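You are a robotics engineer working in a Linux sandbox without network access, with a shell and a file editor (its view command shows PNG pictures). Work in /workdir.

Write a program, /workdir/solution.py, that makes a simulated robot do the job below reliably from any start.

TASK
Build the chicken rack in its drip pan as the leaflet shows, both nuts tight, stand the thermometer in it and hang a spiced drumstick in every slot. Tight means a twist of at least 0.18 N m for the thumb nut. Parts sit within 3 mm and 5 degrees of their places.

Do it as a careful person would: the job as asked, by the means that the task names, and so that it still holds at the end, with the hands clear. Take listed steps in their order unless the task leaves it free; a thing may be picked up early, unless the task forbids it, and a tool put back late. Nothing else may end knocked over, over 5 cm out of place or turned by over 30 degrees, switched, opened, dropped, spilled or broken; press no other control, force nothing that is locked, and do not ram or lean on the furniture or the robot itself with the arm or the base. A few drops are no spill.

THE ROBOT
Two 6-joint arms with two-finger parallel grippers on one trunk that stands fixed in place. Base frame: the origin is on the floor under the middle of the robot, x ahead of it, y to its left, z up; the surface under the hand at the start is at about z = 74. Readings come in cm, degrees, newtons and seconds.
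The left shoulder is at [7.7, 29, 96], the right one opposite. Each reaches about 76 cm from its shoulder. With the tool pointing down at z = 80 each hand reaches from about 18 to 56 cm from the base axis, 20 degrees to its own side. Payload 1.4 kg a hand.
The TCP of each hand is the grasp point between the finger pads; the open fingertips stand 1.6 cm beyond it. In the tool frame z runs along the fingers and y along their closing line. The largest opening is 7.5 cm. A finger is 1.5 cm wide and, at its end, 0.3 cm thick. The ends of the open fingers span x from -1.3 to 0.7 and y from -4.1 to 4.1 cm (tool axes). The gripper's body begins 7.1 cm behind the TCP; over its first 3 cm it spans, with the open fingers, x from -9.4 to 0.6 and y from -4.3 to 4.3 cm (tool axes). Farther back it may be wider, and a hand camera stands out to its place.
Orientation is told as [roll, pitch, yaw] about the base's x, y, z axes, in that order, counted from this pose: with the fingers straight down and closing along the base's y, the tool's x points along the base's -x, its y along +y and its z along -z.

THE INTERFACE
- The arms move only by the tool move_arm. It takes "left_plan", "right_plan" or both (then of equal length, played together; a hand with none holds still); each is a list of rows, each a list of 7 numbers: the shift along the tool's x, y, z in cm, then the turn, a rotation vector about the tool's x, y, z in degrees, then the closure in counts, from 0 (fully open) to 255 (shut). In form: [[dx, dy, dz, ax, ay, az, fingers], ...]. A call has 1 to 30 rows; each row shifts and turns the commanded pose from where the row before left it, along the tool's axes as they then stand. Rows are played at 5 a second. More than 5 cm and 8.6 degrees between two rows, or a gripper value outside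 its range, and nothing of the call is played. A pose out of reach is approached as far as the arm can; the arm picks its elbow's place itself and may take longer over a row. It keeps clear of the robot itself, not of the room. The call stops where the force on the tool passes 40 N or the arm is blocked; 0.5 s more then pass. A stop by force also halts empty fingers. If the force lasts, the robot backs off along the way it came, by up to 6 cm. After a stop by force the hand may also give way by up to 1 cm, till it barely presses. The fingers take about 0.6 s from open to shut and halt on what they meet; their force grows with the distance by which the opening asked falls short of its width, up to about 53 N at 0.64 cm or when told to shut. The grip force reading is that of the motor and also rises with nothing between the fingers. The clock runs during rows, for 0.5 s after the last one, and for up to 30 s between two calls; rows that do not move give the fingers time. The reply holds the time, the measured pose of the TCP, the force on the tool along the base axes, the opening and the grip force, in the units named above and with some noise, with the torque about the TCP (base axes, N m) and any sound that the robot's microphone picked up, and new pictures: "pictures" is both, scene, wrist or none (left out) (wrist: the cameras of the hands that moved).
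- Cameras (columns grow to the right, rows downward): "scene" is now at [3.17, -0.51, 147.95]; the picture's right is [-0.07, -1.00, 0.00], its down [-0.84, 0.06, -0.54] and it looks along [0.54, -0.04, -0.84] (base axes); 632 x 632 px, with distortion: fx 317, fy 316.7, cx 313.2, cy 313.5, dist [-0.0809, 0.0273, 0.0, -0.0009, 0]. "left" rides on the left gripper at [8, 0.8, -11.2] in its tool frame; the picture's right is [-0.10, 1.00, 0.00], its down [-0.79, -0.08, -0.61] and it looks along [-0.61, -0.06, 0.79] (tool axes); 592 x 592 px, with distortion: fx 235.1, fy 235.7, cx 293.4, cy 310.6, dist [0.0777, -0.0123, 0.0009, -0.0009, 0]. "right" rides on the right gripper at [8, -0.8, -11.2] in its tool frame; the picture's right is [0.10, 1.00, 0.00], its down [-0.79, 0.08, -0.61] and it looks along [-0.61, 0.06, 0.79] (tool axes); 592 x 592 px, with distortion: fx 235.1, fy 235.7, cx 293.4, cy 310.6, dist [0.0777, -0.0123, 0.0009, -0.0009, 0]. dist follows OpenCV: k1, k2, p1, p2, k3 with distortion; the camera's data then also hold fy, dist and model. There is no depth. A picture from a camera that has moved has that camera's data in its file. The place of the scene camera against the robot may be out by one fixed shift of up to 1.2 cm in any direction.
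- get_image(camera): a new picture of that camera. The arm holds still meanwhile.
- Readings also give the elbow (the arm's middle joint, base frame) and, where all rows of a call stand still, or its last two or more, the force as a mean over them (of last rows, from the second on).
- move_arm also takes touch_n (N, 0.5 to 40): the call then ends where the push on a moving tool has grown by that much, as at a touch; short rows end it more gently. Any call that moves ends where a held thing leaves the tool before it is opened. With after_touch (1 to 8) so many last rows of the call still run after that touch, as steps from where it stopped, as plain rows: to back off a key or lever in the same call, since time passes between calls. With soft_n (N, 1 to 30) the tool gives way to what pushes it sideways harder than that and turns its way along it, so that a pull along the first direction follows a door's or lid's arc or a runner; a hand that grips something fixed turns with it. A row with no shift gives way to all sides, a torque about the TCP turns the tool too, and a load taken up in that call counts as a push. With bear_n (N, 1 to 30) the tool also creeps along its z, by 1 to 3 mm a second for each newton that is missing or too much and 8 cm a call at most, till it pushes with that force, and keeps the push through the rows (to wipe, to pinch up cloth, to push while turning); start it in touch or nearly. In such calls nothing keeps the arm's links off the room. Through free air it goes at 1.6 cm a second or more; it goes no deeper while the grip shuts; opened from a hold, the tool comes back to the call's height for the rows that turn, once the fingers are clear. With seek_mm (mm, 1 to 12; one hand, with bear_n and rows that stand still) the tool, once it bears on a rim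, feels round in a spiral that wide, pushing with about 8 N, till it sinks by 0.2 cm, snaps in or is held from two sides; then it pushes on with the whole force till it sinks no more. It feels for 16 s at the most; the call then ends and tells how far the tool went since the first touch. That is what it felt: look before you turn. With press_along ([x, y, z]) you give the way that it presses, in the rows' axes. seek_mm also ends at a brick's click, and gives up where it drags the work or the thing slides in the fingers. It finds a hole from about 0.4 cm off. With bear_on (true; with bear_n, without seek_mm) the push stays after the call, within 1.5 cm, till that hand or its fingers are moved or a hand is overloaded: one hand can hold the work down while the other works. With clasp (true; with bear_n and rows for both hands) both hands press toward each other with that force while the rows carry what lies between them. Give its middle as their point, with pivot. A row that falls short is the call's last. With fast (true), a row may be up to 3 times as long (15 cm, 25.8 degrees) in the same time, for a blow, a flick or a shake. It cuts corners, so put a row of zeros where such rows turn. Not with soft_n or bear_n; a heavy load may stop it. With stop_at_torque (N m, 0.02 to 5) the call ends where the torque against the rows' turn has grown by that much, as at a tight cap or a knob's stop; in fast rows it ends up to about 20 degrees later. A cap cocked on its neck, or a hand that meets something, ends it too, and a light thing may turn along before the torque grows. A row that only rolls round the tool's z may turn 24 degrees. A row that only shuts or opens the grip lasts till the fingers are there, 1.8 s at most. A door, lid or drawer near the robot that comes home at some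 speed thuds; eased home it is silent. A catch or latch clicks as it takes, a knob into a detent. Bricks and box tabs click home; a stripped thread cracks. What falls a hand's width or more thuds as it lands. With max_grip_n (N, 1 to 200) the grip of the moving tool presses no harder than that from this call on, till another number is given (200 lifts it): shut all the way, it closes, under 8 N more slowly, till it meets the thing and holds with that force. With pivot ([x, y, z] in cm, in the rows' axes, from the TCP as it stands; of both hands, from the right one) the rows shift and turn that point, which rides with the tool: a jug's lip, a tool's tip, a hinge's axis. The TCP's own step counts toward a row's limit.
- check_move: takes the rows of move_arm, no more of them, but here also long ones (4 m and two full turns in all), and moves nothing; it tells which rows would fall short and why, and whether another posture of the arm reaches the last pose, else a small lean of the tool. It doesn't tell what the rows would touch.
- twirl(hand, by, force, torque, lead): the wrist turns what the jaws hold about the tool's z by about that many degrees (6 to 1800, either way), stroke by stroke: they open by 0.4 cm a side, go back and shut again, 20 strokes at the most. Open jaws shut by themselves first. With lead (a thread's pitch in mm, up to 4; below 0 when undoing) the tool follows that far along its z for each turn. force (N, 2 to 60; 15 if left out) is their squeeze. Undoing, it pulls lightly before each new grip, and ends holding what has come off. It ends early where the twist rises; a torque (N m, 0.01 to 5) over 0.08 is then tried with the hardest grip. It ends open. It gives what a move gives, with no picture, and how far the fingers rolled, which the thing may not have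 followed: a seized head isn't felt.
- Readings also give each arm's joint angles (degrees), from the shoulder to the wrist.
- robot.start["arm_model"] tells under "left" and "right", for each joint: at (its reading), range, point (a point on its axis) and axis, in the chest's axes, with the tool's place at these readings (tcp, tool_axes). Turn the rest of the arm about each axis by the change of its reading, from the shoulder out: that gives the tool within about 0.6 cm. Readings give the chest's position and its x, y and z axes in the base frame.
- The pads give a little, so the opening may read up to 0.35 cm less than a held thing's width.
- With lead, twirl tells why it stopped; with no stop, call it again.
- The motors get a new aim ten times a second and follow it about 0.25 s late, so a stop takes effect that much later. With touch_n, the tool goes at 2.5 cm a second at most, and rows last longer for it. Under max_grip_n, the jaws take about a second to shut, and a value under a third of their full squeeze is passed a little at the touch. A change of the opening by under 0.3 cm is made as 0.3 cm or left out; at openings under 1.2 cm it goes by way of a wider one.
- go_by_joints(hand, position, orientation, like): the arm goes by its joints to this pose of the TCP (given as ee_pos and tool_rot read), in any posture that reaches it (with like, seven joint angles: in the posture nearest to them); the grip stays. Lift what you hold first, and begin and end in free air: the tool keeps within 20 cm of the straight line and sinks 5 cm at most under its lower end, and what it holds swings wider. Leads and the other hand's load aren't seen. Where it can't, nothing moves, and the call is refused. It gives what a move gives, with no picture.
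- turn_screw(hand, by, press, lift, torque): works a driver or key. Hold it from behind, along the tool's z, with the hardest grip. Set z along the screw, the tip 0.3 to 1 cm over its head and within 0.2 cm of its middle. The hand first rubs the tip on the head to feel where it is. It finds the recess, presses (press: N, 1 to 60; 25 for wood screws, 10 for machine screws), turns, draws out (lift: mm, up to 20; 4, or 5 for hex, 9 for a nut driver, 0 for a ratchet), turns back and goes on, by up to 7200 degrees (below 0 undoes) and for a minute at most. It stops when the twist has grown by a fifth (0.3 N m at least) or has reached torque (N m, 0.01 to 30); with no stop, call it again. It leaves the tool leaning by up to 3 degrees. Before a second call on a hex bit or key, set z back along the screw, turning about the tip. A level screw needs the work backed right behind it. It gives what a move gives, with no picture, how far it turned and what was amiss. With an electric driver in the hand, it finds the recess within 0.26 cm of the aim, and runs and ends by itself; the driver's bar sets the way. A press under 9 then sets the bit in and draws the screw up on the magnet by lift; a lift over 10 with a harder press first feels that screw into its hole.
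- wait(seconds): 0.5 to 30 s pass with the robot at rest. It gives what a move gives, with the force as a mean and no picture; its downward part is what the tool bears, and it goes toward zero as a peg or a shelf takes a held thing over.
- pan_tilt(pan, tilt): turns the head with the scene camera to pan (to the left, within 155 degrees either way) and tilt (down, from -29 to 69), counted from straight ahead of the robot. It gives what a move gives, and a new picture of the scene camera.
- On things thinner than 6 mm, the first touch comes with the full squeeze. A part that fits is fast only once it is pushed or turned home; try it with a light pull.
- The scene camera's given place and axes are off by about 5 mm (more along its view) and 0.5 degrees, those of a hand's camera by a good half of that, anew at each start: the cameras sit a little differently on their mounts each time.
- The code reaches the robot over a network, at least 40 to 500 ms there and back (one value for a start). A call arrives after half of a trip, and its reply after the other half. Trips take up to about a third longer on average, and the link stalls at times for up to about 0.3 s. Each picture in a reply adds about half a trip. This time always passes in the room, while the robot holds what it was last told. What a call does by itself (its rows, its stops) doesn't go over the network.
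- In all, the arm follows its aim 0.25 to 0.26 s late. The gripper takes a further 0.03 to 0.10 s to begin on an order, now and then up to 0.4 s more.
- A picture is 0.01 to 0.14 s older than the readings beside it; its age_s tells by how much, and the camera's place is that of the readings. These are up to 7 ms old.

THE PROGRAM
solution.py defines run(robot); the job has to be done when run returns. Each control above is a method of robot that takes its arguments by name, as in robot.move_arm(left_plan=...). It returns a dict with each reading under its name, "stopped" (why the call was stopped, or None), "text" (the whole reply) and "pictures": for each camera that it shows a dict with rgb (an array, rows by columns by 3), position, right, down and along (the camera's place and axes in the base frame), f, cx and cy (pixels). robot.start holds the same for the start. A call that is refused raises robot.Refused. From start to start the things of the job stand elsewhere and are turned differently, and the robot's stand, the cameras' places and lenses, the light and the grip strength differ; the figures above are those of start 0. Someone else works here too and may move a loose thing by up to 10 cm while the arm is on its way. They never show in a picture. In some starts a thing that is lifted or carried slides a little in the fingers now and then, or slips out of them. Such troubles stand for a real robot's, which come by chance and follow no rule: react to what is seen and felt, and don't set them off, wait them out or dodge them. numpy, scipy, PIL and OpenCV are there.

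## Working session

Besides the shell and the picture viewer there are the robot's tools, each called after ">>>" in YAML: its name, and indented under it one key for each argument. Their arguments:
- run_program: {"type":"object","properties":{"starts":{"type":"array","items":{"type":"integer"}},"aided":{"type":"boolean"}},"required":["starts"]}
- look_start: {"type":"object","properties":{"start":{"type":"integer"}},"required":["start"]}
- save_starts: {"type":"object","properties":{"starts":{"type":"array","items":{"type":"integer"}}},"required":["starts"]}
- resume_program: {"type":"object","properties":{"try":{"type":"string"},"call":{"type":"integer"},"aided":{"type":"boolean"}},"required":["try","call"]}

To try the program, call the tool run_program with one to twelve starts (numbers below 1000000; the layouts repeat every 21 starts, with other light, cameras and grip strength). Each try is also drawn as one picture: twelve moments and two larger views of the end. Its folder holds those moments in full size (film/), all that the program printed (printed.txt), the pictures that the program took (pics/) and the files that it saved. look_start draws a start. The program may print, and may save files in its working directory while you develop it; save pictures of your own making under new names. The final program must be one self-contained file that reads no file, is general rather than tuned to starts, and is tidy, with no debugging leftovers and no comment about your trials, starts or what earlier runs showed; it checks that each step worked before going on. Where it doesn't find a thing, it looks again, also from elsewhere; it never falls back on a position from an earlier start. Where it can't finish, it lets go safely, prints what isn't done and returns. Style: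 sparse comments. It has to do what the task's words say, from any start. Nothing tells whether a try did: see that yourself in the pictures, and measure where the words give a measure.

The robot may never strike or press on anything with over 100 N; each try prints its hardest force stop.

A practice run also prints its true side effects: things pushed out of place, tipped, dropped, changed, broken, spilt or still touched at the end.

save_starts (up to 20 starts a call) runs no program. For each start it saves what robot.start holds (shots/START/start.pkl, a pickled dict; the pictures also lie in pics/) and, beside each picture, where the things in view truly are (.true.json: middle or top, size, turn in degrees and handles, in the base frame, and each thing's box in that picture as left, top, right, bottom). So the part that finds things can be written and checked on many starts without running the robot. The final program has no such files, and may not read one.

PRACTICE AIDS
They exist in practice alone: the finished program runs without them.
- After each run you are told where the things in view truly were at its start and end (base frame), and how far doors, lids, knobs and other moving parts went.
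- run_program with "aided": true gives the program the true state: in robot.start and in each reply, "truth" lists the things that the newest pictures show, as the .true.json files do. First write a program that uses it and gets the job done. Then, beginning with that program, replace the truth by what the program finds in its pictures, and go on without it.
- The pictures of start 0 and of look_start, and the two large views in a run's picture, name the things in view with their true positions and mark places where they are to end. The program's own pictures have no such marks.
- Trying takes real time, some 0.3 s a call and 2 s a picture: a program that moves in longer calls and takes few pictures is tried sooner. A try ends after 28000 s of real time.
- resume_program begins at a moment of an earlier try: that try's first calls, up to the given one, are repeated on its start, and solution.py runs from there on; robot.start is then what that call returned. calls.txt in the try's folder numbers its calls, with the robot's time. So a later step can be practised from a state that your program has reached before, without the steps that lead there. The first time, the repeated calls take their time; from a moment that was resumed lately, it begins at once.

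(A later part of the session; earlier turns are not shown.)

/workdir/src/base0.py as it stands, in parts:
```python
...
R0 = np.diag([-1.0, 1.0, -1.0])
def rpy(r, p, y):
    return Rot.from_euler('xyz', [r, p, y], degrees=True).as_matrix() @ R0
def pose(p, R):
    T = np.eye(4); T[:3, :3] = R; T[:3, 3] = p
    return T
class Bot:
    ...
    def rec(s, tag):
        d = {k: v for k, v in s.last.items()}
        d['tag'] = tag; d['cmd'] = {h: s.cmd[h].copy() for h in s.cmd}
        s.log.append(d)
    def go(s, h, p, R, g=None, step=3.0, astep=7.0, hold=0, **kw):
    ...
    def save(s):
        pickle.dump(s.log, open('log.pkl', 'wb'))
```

View /workdir/v/a.png

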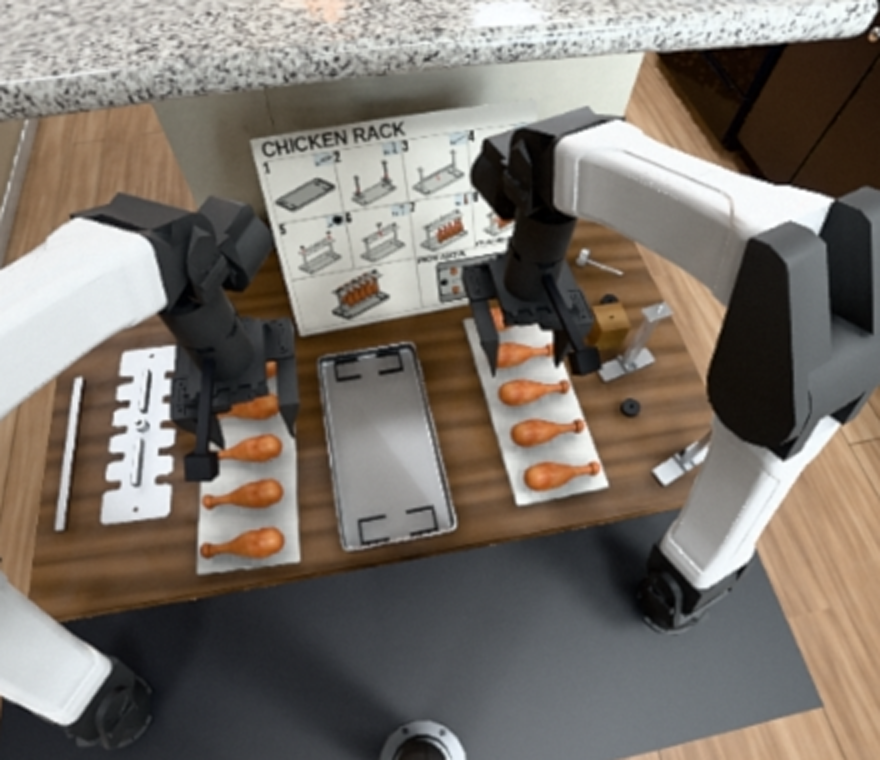

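>>> run_program:
  starts: [18]
  aided: true

```text
start 18: the program ran to its end; ended at 26 s after 19 calls; force stops 0; side effects: none; picture: runs/003_start18/film.png
truly, at the start (base frame, cm): drip pan middle [37.3, -1.6, 75.0], turned -89.0 degrees; rack upright middle [25.3, -45.1, 82.2], turned -70.0 degrees; rack upright middle [43.4, -42.5, 82.2], turned -77.0 degrees; cross brace middle [44.3, 45.6, 74.6], turned -91.0 degrees; slotted rail middle [46.4, 34.6, 75.0], turned -93.0 degrees; oven thermometer middle [63.8, -45.3, 75.8], turned 141.0 degrees; spiced drumstick middle [24.4, 19.3, 76.5], turned 177.0 degrees; spiced drumstick middle [31.4, 19.0, 76.5], turned 177.0 degrees; spiced drumstick middle [38.4, 18.6, 76.5], turned 177.0 degrees; spiced drumstick middle [45.4, 18.3, 76.5], turned 177.0 degrees; spiced drumstick middle [52.4, 18.0, 76.5], turned 177.0 degrees; spiced drumstick middle [26.5, -26.1, 76.5], turned 1.0 degrees; spiced drumstick middle [33.5, -26.0, 76.5], turned 1.0 degrees; spiced drumstick middle [40.5, -25.9, 76.5], turned 1.0 degrees; spiced drumstick middle [47.5, -25.7, 76.5], turned 1.0 degrees; spiced drumstick middle [54.5, -25.6, 76.5], turned 1.0 degrees
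truly, at the end (base frame, cm): drip pan middle [36.2, -7.9, 75.0], turned -89.0 degrees; rack upright middle [43.4, -42.5, 82.2], turned -77.0 degrees; cross brace middle [44.3, 45.6, 74.6], turned -91.0 degrees; slotted rail middle [46.4, 34.6, 75.0], turned -93.0 degrees; oven thermometer middle [63.8, -45.3, 75.8], turned 141.0 degrees; spiced drumstick middle [24.4, 19.3, 76.5], turned 177.0 degrees; spiced drumstick middle [31.4, 19.0, 76.5], turned 177.0 degrees; spiced drumstick middle [38.4, 18.6, 76.5], turned 177.0 degrees; spiced drumstick middle [45.4, 18.3, 76.5], turned 177.0 degrees; spiced drumstick middle [52.4, 18.0, 76.5], turned 177.0 degrees; spiced drumstick middle [26.5, -26.1, 76.5], turned 1.0 degrees; spiced drumstick middle [33.5, -26.0, 76.5], turned 1.0 degrees; spiced drumstick middle [40.5, -25.9, 76.5], turned 1.0 degrees; spiced drumstick middle [47.5, -25.7, 76.5], turned 1.0 degrees; spiced drumstick middle [54.5, -25.6, 76.5], turned 1.0 degrees; thumb nut middle [55.9, -44.2, 74.9], turned 25.0 degrees
.1  -0.22 -0.16] [ 0.5 -0.2  1.6] F [-1.6, -0.3, -0.4] q [-37.4, 4.3, 0.0, 95.9, 79.3, 90.3, -35.8] None
time: 3.3
left_ee_pos: [24.9, 47.78, 99.84]
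left_tool_rot: [0.5, -0.2, 1.6]
left_force: [-1.6, -0.3, -0.4]
left_ft_torque: [-0.04, -0.05, 0.03]
left_width: 7.5
left_grasp_force: 0.0
left_joint angles: [-37.4, 4.3, 0.0, 95.9, 79.3, 90.3, -35.8]
left_elbow: [9.18, 32.42, 122.29]
right_ee_pos: [34.39, -19.33, 95.44]
right_tool_rot: [0.7, -0.1, 0.3]
right_force: [-0.2, 0.6, -0.8]
right_ft_torque: [0.0, 0.01, 0.02]
right_width: 7.5
right_grasp_force: 0.1
right_joint angles: [17.8, 15.9, 0.0, 92.2, 71.6, 89.4, 17.5]
right_elbow: [14.8, -27.19, 121.38]
left joints allow a turn about the tool's z of: [80.0, -170.0]
chest position: [-0.01, 0.02, 96.01]
chest axes: [[1.0, 0.0, 0.0], [0.0, 1.0, 0.0], [0.0, 0.0, 1.0]]
head pan, tilt: [-10.5, 63.5]
right cmd [ 25. -50. 103.] err [-0.05  0.05 -0.17] [-1.   0.2 -1.8] F [-0.2, 0.8, -0.6] q [-43.9, 1.4, 0.0, 91.1, 79.5, 84.1, -41.9] None
taken
dict_keys(['stopped', 'text', 'time', 'left_ee_pos', 'left_tool_rot', 'left_force', 'left_ft_torque', 'left_width', 'left_grasp_force', 'left_joint angles', 'left_elbow', 'right_ee_pos', 'right_tool_rot', 'right_force', 'right_ft_torque', 'right_width', 'right_grasp_force', 'right_joint angles', 'right_elbow', "right joints allow a turn about the tool's z of", 'chest position', 'chest axes', 'head pan, tilt', 'truth', 'taken'])
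right cmd [50. -6. 96.] err [ 0.   -0.09  0.5 ] [ 0.7 -0.2  0.6] F [-3.0, -0.9, -1.9] q [30.1, 42.0, 0.0, 51.2, 64.2, 101.5, 27.3] None
right cmd [54.  2. 92.] err [-1.66 -3.63  1.92] [ 0.7 -0.1  0.7] F [0.5, -0.2, 0.5] q [33.0, 63.8, 0.0, 16.3, 77.8, 102.5, 29.9] None
right cmd [ 54. -12.  92.] err [-1.97 -3.89  1.  ] [-0.6  1.5 -0.5] F [3.3, 1.2, 0.3] q [18.2, 36.6, 0.0, 67.8, 53.4, 98.0, 17.1] None
right cmd [ 52. -12.  85.] err [-1.74 -3.72  2.77] [-0.5 -0.9  0.3] F [0.0, 0.4, 0.8] q [18.2, 41.2, 0.0, 71.1, 52.7, 95.3, 17.1] None
right cmd [52.  2. 85.] err [-1.81 -3.59  2.47] [ 0.9 -0.4  0.8] F [-3.0, -1.3, -0.1] q [32.6, 63.3, 0.0, 31.3, 71.7, 97.3, 31.0] None
right cmd [46. -2. 80.] err [-2.23 -3.97  0.75] [-1.7  1.2 -0.2] F [2.1, 1.4, 0.4] q [29.9, 58.7, 0.0, 56.5, 66.6, 90.8, 30.1] None
right cmd [30. -2. 84.] err [-1.36 -3.98  1.04] [-0.4 -0.3  0.5] F [1.8, 0.3, 0.6] q [36.8, 40.6, 0.0, 85.8, 69.9, 78.8, 34.7] None
right cmd [24. -2. 80.] err [-2.09 -4.04  1.54] [-0.6  1.4  0.5] F [0.5, 1.4, -0.5] q [49.4, 21.8, 0.0, 118.7, 40.9, 89.3, 48.9] None
```

```bash
cd /workdir; ls runs/003_start18 runs/003_start18/pics runs/003_start18/film; head -c 1500 runs/003_start18/calls.txt; head -2 runs/003_start18/printed.txt
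cat > v/mont.py <<'E'
import sys,cv2,numpy as np
# usage: mont.py out cols scale crop(x0,y0,x1,y1 or -) files...   (hand pictures are turned upright)
out,cols,sc,crop=sys.argv[1],int(sys.argv[2]),float(sys.argv[3]),sys.argv[4]
ims=[]
for f in sys.argv[5:]:
    im=cv2.imread(f)
    if 'left' in f or 'right' in f: im=im[::-1,::-1]
    if crop!='-':
        x0,y0,x1,y1=map(int,crop.split(',')); im=im[y0:y1,x0:x1]
    im=cv2.resize(im,None,fx=sc,fy=sc,interpolation=cv2.INTER_CUBIC if sc>1 else cv2.INTER_AREA)
    cv2.putText(im,f.split('/')[-1][:-4],(3,14),0,.5,(0,0,255),1)
    ims.append(im)
H=max(i.shape[0] for i in ims);W=max(i.shape[1] for i in ims)
ims=[cv2.copyMakeBorder(i,0,H-i.shape[0],0,W-i.shape[1],0) for i in ims]
while len(ims)%cols: ims.append(ims[0]*0)
cv2.imwrite(out,np.vstack([np.hstack(ims[i:i+cols]) for i in range(0,len(ims),cols)]))
E
python3 v/mont.py v/a.png 3 0.8 - $(ls runs/003_start18/pics/*right.png | tail -8)
```

```text
runs/003_start18:
calls.txt
film
film.png
log.pkl
pics
printed.txt
solution.py

runs/003_start18/film:
00_0s.png
01_6s.png
02_6s.png
03_6s.png
04_6s.png
05_13s.png
06_13s.png
07_20s.png
08_20s.png
09_26s.png
10_26s.png
11_26s.png

runs/003_start18/pics:
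000_left.json
000_left.png
000_right.json
000_right.png
000_scene.json
000_scene.png
004_scene.json
004_scene.png
006_right.json
006_right.png
009_right.json
009_right.png
011_right.json
011_right.png
013_right.json
013_right.png
016_right.json
016_right.png
018_right.json
018_right.png
020_right.json
020_right.png
023_right.json
023_right.png
1 3.3 s move_arm
2 6.2 s move_arm
3 6.3 s get_image
4 11.1 s move_arm
5 11.3 s get_image
6 12.7 s move_arm
7 12.9 s get_image
8 15.1 s move_arm
9 15.3 s get_image
10 17.1 s move_arm
11 17.3 s get_image
12 19.5 s move_arm
13 19.7 s get_image
14 21.5 s move_arm
15 21.7 s get_image
16 24.1 s move_arm
17 24.3 s get_image
18 26.1 s move_arm
19 26.2 s get_image
['Refused', 'start']
left cmd [ 25.  48. 100.] err [-0.1  -0.22 -0.16] [ 0.5 -0.2  1.6] F [-1.6, -0.3, -0.4] q [-37.4, 4.3, 0.0, 95.9, 79.3, 90.3, -35.8] None
```

View /workdir/v/a.png

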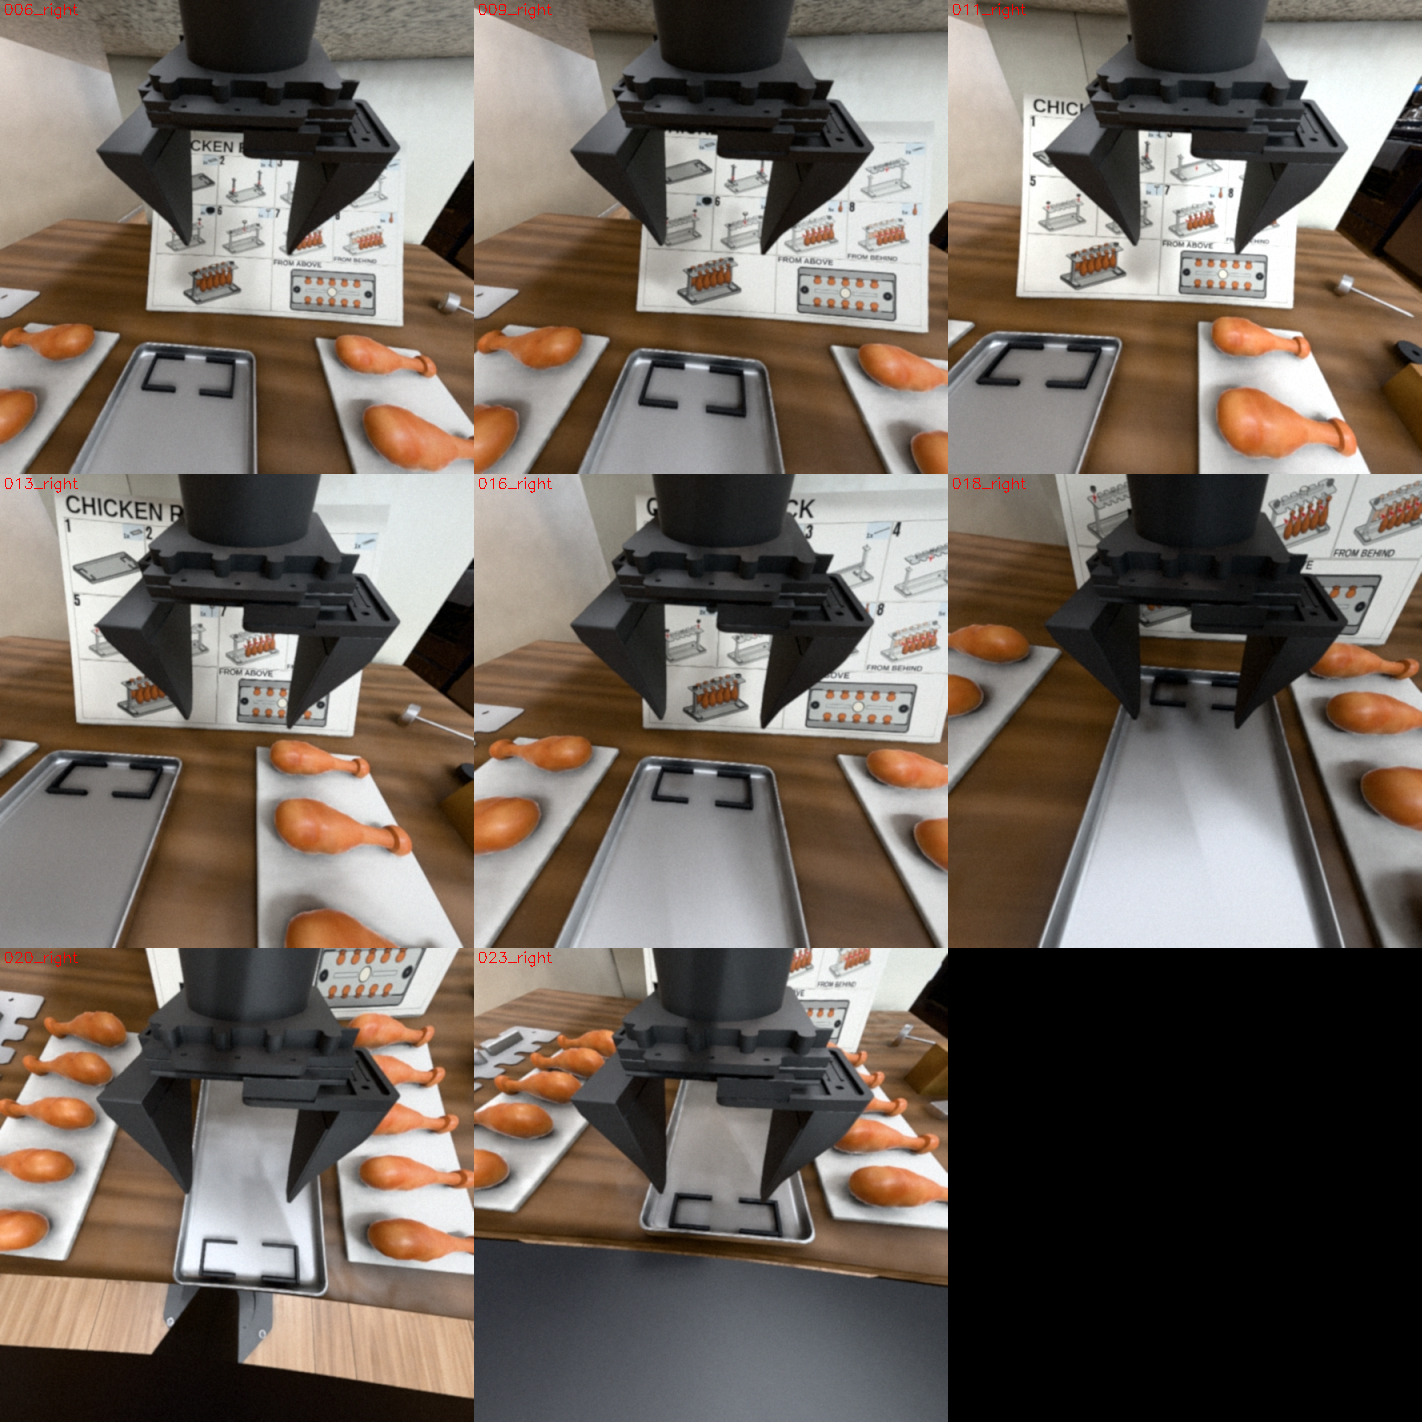

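```bash
cd /workdir; python3 - <<'E'
import pickle
L=pickle.load(open('runs/003_start18/log.pkl','rb'))
for d in L:
    print(d['tag'],d['time'],[(t['name'][:5],t['centre']) for t in d.get('truth',[]) if 'pan' in t['name'] or 'nut' in t['name']])
for t in L[3]['truth']:
    if 'drum' not in t['name']: print(t)
for s in range(20):
    d=pickle.load(open(f'shots/{s}/start.pkl','rb'))
    print(s,d['chest position'],d['arm_model']['left']['point'][0],d['left_ee_pos'],d['right_ee_pos'],[(d['pictures'][c]['f'],d['pictures'][c]['rgb'].shape[0]) for c in('scene','left','right')],d['head pan, tilt'])
E
python3 -c "
import cv2
print(cv2.imread('/workdir/runs/003_start18/film.png').shape, cv2.imread('/workdir/runs/003_start18/film/09_26s.png').shape)"
```

```text
start 0.0 [('drip ', [37.3, -1.6, 75.0])]
go 3.3 [('drip ', [37.3, -1.6, 75.0])]
go 6.2 [('drip ', [37.3, -1.6, 75.0])]
pic  6.2 [('drip ', [37.3, -1.6, 75.0])]
go 11.1 [('drip ', [37.3, -1.6, 75.0])]
pic  11.1 [('drip ', [37.3, -1.6, 75.0])]
go 12.7 [('drip ', [37.3, -1.6, 75.0])]
pic  12.7 [('drip ', [37.3, -1.6, 75.0])]
go 15.1 [('drip ', [37.3, -1.6, 75.0])]
pic  15.1 [('drip ', [37.3, -1.6, 75.0])]
go 17.1 [('drip ', [37.3, -1.6, 75.0])]
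pic  17.1 [('drip ', [37.3, -1.6, 75.0])]
go 19.5 [('drip ', [37.3, -1.6, 75.0])]
pic  19.5 [('drip ', [37.3, -1.6, 75.0])]
go 21.5 [('drip ', [36.2, -7.9, 75.0])]
pic  21.5 [('drip ', [36.2, -7.9, 75.0])]
go 24.1 [('drip ', [36.2, -7.9, 75.0])]
pic  24.1 [('drip ', [36.2, -7.9, 75.0])]
go 26.1 [('drip ', [36.2, -7.9, 75.0])]
pic  26.1 [('drip ', [36.2, -7.9, 75.0])]
{'name': 'drip pan', 'centre': [37.3, -1.6, 75.0], 'size': [16.0, 32.0, 2.0], 'yaw': -89.0, 'tilt': 0, 'foot_top_z': [74.0, 76.0]}
{'name': 'rack upright', 'centre': [25.3, -45.1, 82.2], 'size': [10.0, 2.8, 16.4], 'yaw': -70.0, 'tilt': 0, 'foot_top_z': [74.0, 90.4]}
{'name': 'rack upright', 'centre': [43.4, -42.5, 82.2], 'size': [10.0, 2.8, 16.4], 'yaw': -77.0, 'tilt': 0, 'foot_top_z': [74.0, 90.4]}
{'name': 'cross brace', 'centre': [44.3, 45.6, 74.6], 'size': [1.2, 25.7, 1.2], 'yaw': -91.0, 'tilt': 0, 'foot_top_z': [74.0, 75.2]}
{'name': 'slotted rail', 'centre': [46.4, 34.6, 75.0], 'size': [10.0, 30.0, 2.0], 'yaw': -93.0, 'tilt': 0, 'foot_top_z': [74.0, 76.0]}
{'name': 'oven thermometer', 'centre': [63.8, -45.3, 75.8], 'size': [3.6, 3.6, 8.3], 'yaw': 141.0, 'tilt': 90, 'foot_top_z': [74.0, 77.6]}
0 [0.01, 0.0, 95.99] [6.0, 30.0, -4.09] [30.75, 12.92, 97.98] [27.76, -18.49, 101.82] [(317.0, 632), (235.1, 592), (235.1, 592)] [-3.8, 57.5]
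1 [0.01, 0.0, 96.0] [6.0, 30.0, -4.09] [27.93, 43.67, 95.13] [24.33, -48.57, 99.5] [(271.1, 632), (235.1, 592), (235.1, 592)] [-5.8, 63.6]
2 [-0.0, -0.01, 96.0] [6.0, 30.0, -4.09] [30.59, 13.96, 95.41] [35.12, -17.97, 95.5] [(288.7, 632), (235.1, 592), (235.1, 592)] [-1.0, 55.4]
3 [-0.01, 0.02, 96.01] [6.0, 30.0, -4.09] [29.21, 41.7, 95.27] [27.23, -57.8, 95.58] [(313.6, 632), (235.1, 592), (235.1, 592)] [-10.7, 62.8]
4 [-0.0, -0.01, 95.99] [6.0, 30.0, -4.09] [31.13, 11.68, 97.82] [29.72, -55.47, 95.52] [(288.4, 632), (235.1, 592), (235.1, 592)] [-11.9, 68.8]
5 [-0.01, 0.0, 96.01] [6.0, 30.0, -4.09] [30.65, 13.47, 100.85] [29.26, -15.88, 99.24] [(296.7, 632), (235.1, 592), (235.1, 592)] [-3.9, 57.5]
6 [0.01, -0.02, 96.01] [6.0, 30.0, -4.09] [33.66, 20.69, 95.19] [33.4, -51.04, 95.39] [(307.6, 632), (235.1, 592), (235.1, 592)] [-5.8, 66.0]
7 [0.02, -0.01, 96.02] [6.0, 30.0, -4.09] [30.94, 12.3, 95.42] [25.62, -47.53, 95.21] [(323.0, 632), (235.1, 592), (235.1, 592)] [-7.7, 57.2]
8 [-0.0, -0.01, 96.01] [6.0, 30.0, -4.09] [30.71, 12.66, 97.38] [31.13, -53.59, 95.59] [(271.1, 632), (235.1, 592), (235.1, 592)] [-4.3, 60.3]
9 [-0.01, -0.01, 95.98] [6.0, 30.0, -4.09] [27.79, 43.95, 96.95] [24.46, -48.39, 99.47] [(256.4, 632), (235.1, 592), (235.1, 592)] [-9.2, 53.2]
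10 [0.02, -0.01, 95.99] [6.0, 30.0, -4.09] [33.23, 51.36, 95.38] [31.86, -53.26, 95.4] [(353.7, 632), (235.1, 592), (235.1, 592)] [-2.9, 55.6]
11 [0.0, 0.01, 96.0] [6.0, 30.0, -4.09] [31.02, 11.8, 98.12] [29.76, -14.86, 99.17] [(340.5, 632), (235.1, 592), (235.1, 592)] [-3.0, 59.5]
12 [-0.0, -0.0, 95.99] [6.0, 30.0, -4.09] [34.92, 48.7, 95.5] [29.59, -15.21, 99.02] [(349.1, 632), (235.1, 592), (235.1, 592)] [-5.4, 63.2]
13 [0.01, -0.01, 96.01] [6.0, 30.0, -4.09] [27.15, 45.3, 95.9] [25.39, -47.26, 98.06] [(256.5, 632), (235.1, 592), (235.1, 592)] [-7.1, 58.7]
14 [-0.0, -0.0, 96.01] [6.0, 30.0, -4.09] [31.37, 11.36, 95.34] [31.39, -53.79, 95.46] [(293.7, 632), (235.1, 592), (235.1, 592)] [-2.8, 67.6]
15 [0.0, -0.01, 96.0] [6.0, 30.0, -4.09] [27.64, 44.38, 100.29] [30.52, -54.87, 95.52] [(350.5, 632), (235.1, 592), (235.1, 592)] [-5.6, 52.2]
16 [0.0, 0.01, 96.0] [6.0, 30.0, -4.09] [31.5, 10.41, 95.41] [33.05, -21.57, 95.38] [(305.6, 632), (235.1, 592), (235.1, 592)] [-3.9, 62.1]
17 [0.01, -0.01, 95.99] [6.0, 30.0, -4.09] [27.18, 45.17, 100.91] [34.74, -18.43, 95.45] [(292.0, 632), (235.1, 592), (235.1, 592)] [-2.5, 56.6]
18 [-0.01, 0.02, 96.01] [6.0, 30.0, -4.09] [30.84, 12.2, 95.49] [34.37, -19.32, 95.44] [(269.7, 632), (235.1, 592), (235.1, 592)] [-10.5, 63.5]
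19 [0.0, -0.0, 96.0] [6.0, 30.0, -4.09] [30.66, 12.74, 95.38] [35.31, -17.55, 95.37] [(339.4, 632), (235.1, 592), (235.1, 592)] [-4.1, 63.1]
(1000, 1280, 3) (400, 640, 3)
```

View /workdir/runs/003_start18/film.png

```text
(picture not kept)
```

```bash
cd /workdir; cat >> src/base0.py <<'E'

SIDE = {'left': 1, 'right': -1}
def Rx(a): a = math.radians(a); c, s = math.cos(a), math.sin(a); return np.array([[1, 0, 0], [0, c, -s], [0, s, c]])
def Ry(a): a = math.radians(a); c, s = math.cos(a), math.sin(a); return np.array([[c, 0, s], [0, 1, 0], [-s, 0, c]])
def Rz(a): a = math.radians(a); c, s = math.cos(a), math.sin(a); return np.array([[c, -s, 0], [s, c, 0], [0, 0, 1]])
LIM = np.array([[-148, 173], [-88, 118], [14, 175], [-88, 88], [2, 178], [-118, 118]], float)
def fk(h, q):
    s = SIDE[h]
    A = Rz(-s * q[0])
    p = np.array([6, 30 * s, 96.0]) + A @ [2.0, 0, 0]
    p = p + A @ Ry(q[1]) @ [0, 0, 26.4] + A @ Ry(q[1] + q[2] - 13.77) @ [0, 0, 25.22]
    B = A @ Ry(q[1] + q[2] + q[3] - 180)
    p = p + B @ [0, 0, -7.4]
    R = B @ Rx(s * (q[4] - 90)) @ Rz(s * q[5]) @ R0
    return pose(p + R @ [4.4, 0, 16.65], R)
def ik(h, T):
    s = SIDE[h]; R = T[:3, :3]
    W = T[:3, 3] - R @ [4.4, 0, 16.65] - [6, 30 * s, 96.0]
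    psi = math.degrees(math.atan2(W[1], W[0]))
    M = Rz(-psi) @ R @ R0
    b = math.degrees(math.asin(-M[1, 2])); a = math.degrees(math.atan2(M[0, 2], M[2, 2])); c = math.degrees(math.atan2(M[1, 0], M[1, 1]))
    r = math.hypot(W[0], W[1]) - 2 + 7.4 * math.sin(math.radians(a)); z = W[2] + 7.4 * math.cos(math.radians(a))
    k = (r * r + z * z - 26.4 ** 2 - 25.22 ** 2) / (2 * 26.4 * 25.22)
    if abs(k) > 1: return None
    e = math.acos(k)
    q2 = math.degrees(math.atan2(r, z) - math.atan2(25.22 * math.sin(e), 26.4 + 25.22 * k)); q3 = math.degrees(e) + 13.77
    q = np.array([-s * psi, q2, q3, a + 180 - q2 - q3, 90 + s * b, s * c])
    return q if np.all(q > LIM[:, 0]) and np.all(q < LIM[:, 1]) else None
def camat(c, R):
    return np.array(c, float) - R @ [8, 0, -11.2]
E
python3 - <<'E'
import sys; sys.path.insert(0,'/workdir/src')
from base0 import *
np.set_printoptions(precision=2,suppress=True)
L=pickle.load(open('/workdir/runs/003_start18/log.pkl','rb'))
for d in L[::2]:
  for h in (['right'] if d['time']>7 else SIDE):
    q=np.delete(d[h+'_joint angles'],2)
    T=fk(h,q); M=pose(d[h+'_ee_pos'],rpy(*d[h+'_tool_rot']))
    print(h,T[:3,3]-M[:3,3],np.degrees(Rot.from_matrix(T[:3,:3]@M[:3,:3].T).as_rotvec()), ik(h,M)-q)
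    if 'pictures' in d and h in d['pictures']:
        p=d['pictures'][h]; C=pose(p['position'],np.c_[p['right'],p['down'],p['along']]); print((np.linalg.inv(M)@C).round(4).tolist())
E
cat src/base0.py > solution.py; cat >> solution.py <<'E'
def run(robot):
    b = Bot(robot)
    b.rec('start')
    def tour(h, L):
        for c, o, pic in L:
            R = rpy(*o); p = camat(c, R)
            if ik(h, pose(p, R)) is None:
                print('unreachable', c, o); continue
            b.go(h, p, R, hold=2 if pic else 0)
            if pic: b.pic(h, pic)
    tour('left', [((28, 34, 95), (0, 0, 0), 'rail'), ((30, 34.6, 85), (0, -30, 0), 'rail'), ((42, 34.6, 85), (0, -30, 0), 'rail'),
                  ((52, 34.6, 85), (0, -30, 0), 'rail'), ((44, 34.6, 96), (0, -20, 0), 'rail'), ((42, 26, 86), (0, -25, 60), 'rail'),
                  ((28, 45, 85), (0, -30, 0), 'brace'), ((36, 42, 90), (0, -20, -40), 'rail'),
                  ((22, 19, 88), (0, -30, 0), 'drum'), ((29, 19, 88), (0, -30, 0), 'drum'), ((15, 19, 84), (0, -45, 0), 'drum'), ((30, 30, 87), (0, -30, -80), 'drum'), ((20, 48, 110), (0, 0, 0), '')])
    tour('right', [((30, -10, 108), (0, -20, 0), ''), ((45, -6, 102), (0, -75, 0), 'leaf'), ((53, -14, 102), (0, -85, 0), 'leaf'), ((53, -3, 102), (0, -85, 20), 'leaf'),
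                   ((50, 6, 102), (0, -85, 30), 'leaf'), ((40, -6, 100), (0, -40, 10), ''), ((34, -4, 97), (0, -15, 0), 'pan'), ((22, -4, 87), (0, -30, 0), 'pan'), ((20, -7, 85), (0, -30, 0), 'pan'),
                   ((36, -7, 86), (0, -25, 0), 'pan'), ((24, -14, 88), (0, -30, 60), 'pan'), ((24, -20, 100), (0, -20, 0), ''),
                   ((27, -29, 100), (0, -35, -40), 'up'), ((34, -33, 100), (0, -40, -40), 'up'), ((37, -43, 100), (0, -40, -10), 'up'), ((42, -43, 100), (0, -40, -10), 'up'), ((52, -43, 100), (0, -50, -10), 'up'),
                   ((20, -44, 101), (0, -35, -30), 'up'), ((24, -30, 101), (0, -35, -80), 'up'), ((22, -22, 100), (0, -20, -50), ''), ((25, -24, 92), (0, -20, -50), 'up'), ((30, -33, 88), (0, -25, 10), 'up'), ((30, -33, 100), (0, -25, 10), '')])
    b.save()
E
```

```text
left [-0.01  0.01 -0.02] [ 0.03  0.05 -0.  ] [ 0.   -0.01 -0.03 -0.01 -0.    0.01]
[[-0.0973, -0.7866, -0.6099, 7.9609], [0.9952, -0.0774, -0.059, 0.8615], [-0.0009, -0.6126, 0.7904, -11.0714], [0.0, 0.0, 0.0, 1.0]]
right [ 0.03  0.01 -0.01] [ 0.06 -0.01  0.  ] [ 0.03 -0.05  0.04  0.03  0.06  0.03]
[[0.0986, -0.7866, -0.6095, 8.0454], [0.9951, 0.0772, 0.0613, -0.7814], [-0.0012, -0.6127, 0.7904, -11.1229], [0.0, 0.0, 0.0, 1.0]]
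left [-0.03 -0.01  0.  ] [-0.  0.  0.] [ 0.03  0.06 -0.05 -0.01 -0.    0.03]
right [ 0.03 -0.    0.01] [-0.   -0.08  0.1 ] [-0.02 -0.    0.02  0.03  0.06  0.07]
right [ 0.03  0.06 -0.02] [ 0.   -0.01  0.02] [-0.05 -0.18  0.25 -0.07 -0.01 -0.03]Traceback (most recent call last):
  File "<stdin>", line 9, in <module>
TypeError: unsupported operand type(s) for -: 'NoneType' and 'float'
```

>>> run_program:
  starts: [18]
  aided: true

```text
start 18: the program ran to its end; ended at 85 s after 66 calls; force stops 2, the hardest at 43 N; side effects: none; picture: runs/004_start18/film.png
truly, at the start (base frame, cm): drip pan middle [37.3, -1.6, 75.0], turned -89.0 degrees; rack upright middle [25.3, -45.1, 82.2], turned -70.0 degrees; rack upright middle [43.4, -42.5, 82.2], turned -77.0 degrees; cross brace middle [44.3, 45.6, 74.6], turned -91.0 degrees; slotted rail middle [46.4, 34.6, 75.0], turned -93.0 degrees; oven thermometer middle [63.8, -45.3, 75.8], turned 141.0 degrees; spiced drumstick middle [24.4, 19.3, 76.5], turned 177.0 degrees; spiced drumstick middle [31.4, 19.0, 76.5], turned 177.0 degrees; spiced drumstick middle [38.4, 18.6, 76.5], turned 177.0 degrees; spiced drumstick middle [45.4, 18.3, 76.5], turned 177.0 degrees; spiced drumstick middle [52.4, 18.0, 76.5], turned 177.0 degrees; spiced drumstick middle [26.5, -26.1, 76.5], turned 1.0 degrees; spiced drumstick middle [33.5, -26.0, 76.5], turned 1.0 degrees; spiced drumstick middle [40.5, -25.9, 76.5], turned 1.0 degrees; spiced drumstick middle [47.5, -25.7, 76.5], turned 1.0 degrees; spiced drumstick middle [54.5, -25.6, 76.5], turned 1.0 degrees
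truly, at the end (base frame, cm): drip pan middle [37.3, -1.6, 75.0], turned -89.0 degrees; rack upright middle [25.3, -45.1, 82.2], turned -70.0 degrees; rack upright middle [43.4, -42.5, 82.2], turned -77.0 degrees; cross brace middle [44.3, 45.6, 74.6], turned -91.0 degrees; slotted rail middle [46.4, 34.6, 75.0], turned -93.0 degrees; oven thermometer middle [63.8, -45.3, 75.8], turned 141.0 degrees; spiced drumstick middle [24.4, 19.3, 76.5], turned 177.0 degrees; spiced drumstick middle [31.4, 19.0, 76.5], turned 177.0 degrees; spiced drumstick middle [38.4, 18.6, 76.5], turned 177.0 degrees; spiced drumstick middle [45.4, 18.3, 76.5], turned 177.0 degrees; spiced drumstick middle [52.4, 18.0, 76.5], turned 177.0 degrees; spiced drumstick middle [26.5, -26.1, 76.5], turned 1.0 degrees; spiced drumstick middle [33.5, -26.0, 76.5], turned 1.0 degrees; spiced drumstick middle [40.5, -25.9, 76.5], turned 1.0 degrees; spiced drumstick middle [47.5, -25.7, 76.5], turned 1.0 degrees; spiced drumstick middle [54.5, -25.6, 76.5], turned 1.0 degrees
 [-4.16 -6.98  2.2 ] [ -2.1   6.  -29.4] F [0.2, -0.1, 0.8] q [27.8, 31.4, 0.0, 80.4, 65.7, 100.1, 56.6] None
right cmd [34.53 -4.   81.3 ] err [-4.66 -2.08  2.28] [ -3.9   9.2 -29.2] F [1.6, 1.2, 0.3] q [49.3, 24.7, 0.0, 107.6, 48.9, 112.9, 77.3] None
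right cmd [32.53 -7.   79.3 ] err [-6.04 -0.75  2.85] [ -3.9   9.  -29.5] F [1.3, 1.3, 0.3] q [52.1, 20.1, 0.0, 118.1, 44.1, 113.0, 80.6] None
right cmd [47.98 -7.   79.23] err [-8.44 -8.51  1.7 ] [ -3.2   7.5 -30.2] F [-2.2, -0.1, -1.1] q [26.2, 29.5, 0.0, 106.9, 37.0, 108.2, 54.3] None
right cmd [30.26 -3.15 82.3 ] err [-3.09 -0.31  2.83] [ -4.1   8.2 -30.9] F [0.8, 1.3, 0.0] q [51.4, 11.8, 0.0, 122.3, 25.0, 95.6, 22.1] None
right cmd [ 35.35 -20.    92.21] err [-10.85   0.35   3.11] [ -2.9   8.4 -27.5] F [-1.0, 0.7, -0.2] q [29.8, -10.4, 0.0, 119.0, 68.4, 103.1, 56.2] None
right cmd [ 36.94 -37.34  95.41] err [-18.5   1.8   5.3] [ -1.9   6.7 -29.8] F [0.3, 0.5, 0.5] q [0.3, -34.2, 0.0, 123.0, 84.7, 122.7, 66.2] None
right cmd [ 44.21 -41.57  96.56] err [-22.72  -1.3    4.13] [ -3.1   9.2 -30. ] F [-0.8, 0.5, -1.0] q [-20.5, -29.0, 0.0, 123.2, 65.1, 122.8, 40.1] None
right cmd [ 50.13 -45.31  96.56] err [-25.24  -3.44   3.5 ] [ -2.3   9.3 -30.2] F [0.5, 0.8, -1.7] q [-41.4, -21.9, 0.0, 120.9, 48.2, 94.2, -4.5] None
right cmd [ 55.13 -45.31  96.56] err [-26.25  -6.06   3.04] [ -2.2   9.3 -29.4] F [-1.8, 0.4, -1.5] q [-40.2, -11.4, 0.0, 114.6, 44.1, 94.3, -4.1] None
right cmd [ 65.51 -45.38  98.93] err [-27.29 -11.24   1.91] [ -2.5   9.4 -29.1] F [-2.1, 0.6, -0.6] q [-37.0, 3.4, 0.0, 102.5, 31.4, 95.7, -2.8] None
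right cmd [ 31.24 -50.49  96.41] err [-24.6    5.73   7.17] [ -3.9   8.1 -30.3] F [0.9, 0.7, 0.7] q [-88.8, -46.2, 0.0, 122.0, 72.2, 81.6, -28.7] None
right cmd [ 26.25 -42.78  96.41] err [-19.53   3.55   6.8 ] [-1.2  7.7 -6.9] F [0.2, -0.8, 0.2] q [-50.3, -55.1, 0.0, 123.1, 85.9, 115.7, 28.1] None
right cmd [ 29.29 -30.69  92.21] err [-22.77  -8.36  10.96] [-17.6   1.9 -37.2] F [-0.5, -0.9, -0.1] q [-49.0, -55.1, 0.0, 123.1, 87.0, 117.1, 30.9] None
right cmd [ 32.29 -32.69  84.21] err [-26.35  -8.68  15.24] [-16.8   3.7 -39. ] F [0.8, -0.4, -0.2] q [-65.6, -56.3, 0.0, 133.5, 73.6, 110.8, 16.6] None
right cmd [ 41.8  -30.92  81.23] err [-35.48 -11.02  18.4 ] [-15.1  -2.8 -97.4] F [0.6, 0.6, 1.3] q [-65.6, -56.3, 0.0, 133.6, 71.8, 110.0, 14.7] None
right cmd [ 41.8  -30.92  93.23] err [-33.89 -10.14  13.37] [-14.2  -4.3 -95.8] F [-1.0, -0.4, -0.8] q [-52.4, -47.6, 0.0, 114.1, 85.8, 114.8, 25.9] None
```

```bash
cd /workdir; cut -c1-260 runs/004_start18/printed.txt | head -21; python3 v/mont.py v/a.png 3 1 0,200,592,592 $(ls runs/004_start18/pics/*left.png | tail -n +2 | head -12)
```

```text
left cmd [36.  34.  83.8] err [-0.01 -0.06  0.52] [ 0.  -0.6  0.5] F [-1.0, 0.0, 1.0] q [-6.6, 22.6, 0.0, 109.4, 47.4, 89.9, -6.1] None
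left cmd [42.53 34.6  79.3 ] err [-0.07 -0.09 -0.19] [0.4 0.9 0.3] F [1.4, 0.3, 0.0] q [-7.8, 21.3, 0.0, 129.0, 0.8, 86.7, -6.7] None
left cmd [54.53 34.6  79.3 ] err [-0.05  0.26  0.59] [ 0.2 -1.1 -0.2] F [-2.4, 0.3, 0.1] q [-6.3, 39.7, 0.0, 96.7, 12.7, 86.8, -5.7] None
left cmd [64.53 34.6  79.3 ] err [0.19 0.24 0.87] [-0.3 -1.2 -0.5] F [-4.2, 0.4, -0.6] q [-5.2, 63.1, 0.0, 52.0, 33.9, 86.9, -4.7] None
left cmd [55.35 34.6  88.21] err [ 0.52 -0.21 -0.83] [-0.8  0.1  0.1] F [2.8, -0.2, -0.1] q [-5.4, 46.0, 0.0, 64.3, 49.9, 87.5, -4.7] None
left cmd [47.99 36.38 79.23] err [-0.41 -0.2  -0.92] [-1.   1.8 -0.9] F [0.4, -0.3, -1.0] q [-5.4, 37.9, 0.0, 100.4, 28.2, 109.1, 51.2] None
left cmd [40.53 45.   79.3 ] err [-0.16  0.01 -0.61] [-0.3  1.3  0.8] F [2.2, 0.7, -1.6] q [-26.4, 24.3, 0.0, 125.1, 4.4, 77.8, -22.8] None
left cmd [44.69 34.71 82.21] err [-0.17  0.29  0.28] [ 0.6 -0.4  0.9] F [-2.0, -0.4, 0.6] q [-8.8, 27.1, 0.0, 106.9, 31.9, 75.9, -46.3] None
left cmd [34.53 19.   82.3 ] err [-0.07 -0.04 -0.25] [ 0.1  1.2 -0.7] F [1.3, -0.7, -0.5] q [24.4, 5.7, 0.0, 140.2, 7.4, 101.2, 21.0] None
left cmd [41.53 19.   82.3 ] err [-0.17 -0.02  0.22] [-0.1 -0.8  0.4] F [-2.0, 0.6, -0.7] q [19.8, 16.1, 0.0, 126.6, 8.1, 100.2, 17.6] None
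left cmd [28.58 19.   81.74] err [ 3.46  0.15 -0.16] [ 0.4  6.3 -0.8] F [1.0, -0.6, -0.4] q [29.7, -1.8, 0.0, 154.5, -7.6, 107.9, 23.1] None
left cmd [32.18 17.66 81.3 ] err [3.41 0.11 0.03] [0.5 3.7 0.4] F [-1.9, 1.0, 1.1] q [14.8, 17.7, 0.0, 125.1, 27.1, 62.6, -61.4] None
left cmd [28.  48.  98.8] err [ 5.54 -0.17  0.14] [-0.2  2.  -1.6] F [-1.4, 0.2, -0.3] q [-28.6, 22.6, 0.0, 75.6, 83.6, 90.9, -30.2] None
right cmd [ 41.35 -10.   100.21] err [-0.75 -0.38  0.2 ] [0.6 1.4 1.1] F [-1.9, -0.2, -0.9] q [30.1, 21.4, 0.0, 73.0, 68.8, 98.3, 27.8] None
right cmd [ 57.89  -6.   106.83] err [-0.08 -0.14  1.36] [ 1.4 -0.4  0.3] F [0.3, 0.1, 0.6] q [32.6, 21.1, 0.0, 86.7, -0.7, 120.7, 10.4] None
right cmd [ 64.85 -14.   108.99] err [-0.74  0.1   0.04] [ 0.1  1.6 -0.4] F [-5.4, 0.3, 0.6] q [21.1, 24.3, 0.0, 88.3, -15.5, 111.3, 2.6] None
right cmd [ 64.14   1.05 108.99] err [ 0.03 -9.22 -1.78] [ -2.1   6.7 -19.9] F [-1.4, 0.2, 1.0] q [27.1, 31.4, 0.0, 76.6, -4.6, 116.6, 5.2] stopped in row 8 (right hand): the force on the tool passed its limit at 43 N (the readings are from after the stop); th
right cmd [ 60.27  11.93 108.99] err [  3.8  -15.78  -2.31] [ -3.2   8.1 -29.9] F [2.2, 1.2, 0.3] q [31.4, 37.2, 0.0, 67.0, 1.6, 120.6, 7.2] stopped in row 5 (right hand): the force on the tool passed its limit at 40 N (the readings are from after the stop); t
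right cmd [53.13 -3.69 96.56] err [ -3.73 -10.73  -0.03] [ -4.1   6.2 -28.8] F [1.2, 0.4, 0.3] q [25.8, 28.3, 0.0, 74.9, 53.4, 116.0, 37.6] None
right cmd [44.63 -4.   88.25] err [-4.16 -6.98  2.2 ] [ -2.1   6.  -29.4] F [0.2, -0.1, 0.8] q [27.8, 31.4, 0.0, 80.4, 65.7, 100.1, 56.6] None
right cmd [34.53 -4.   81.3 ] err [-4.66 -2.08  2.28] [ -3.9   9.2 -29.2] F [1.6, 1.2, 0.3] q [49.3, 24.7, 0.0, 107.6, 48.9, 112.9, 77.3] None
```

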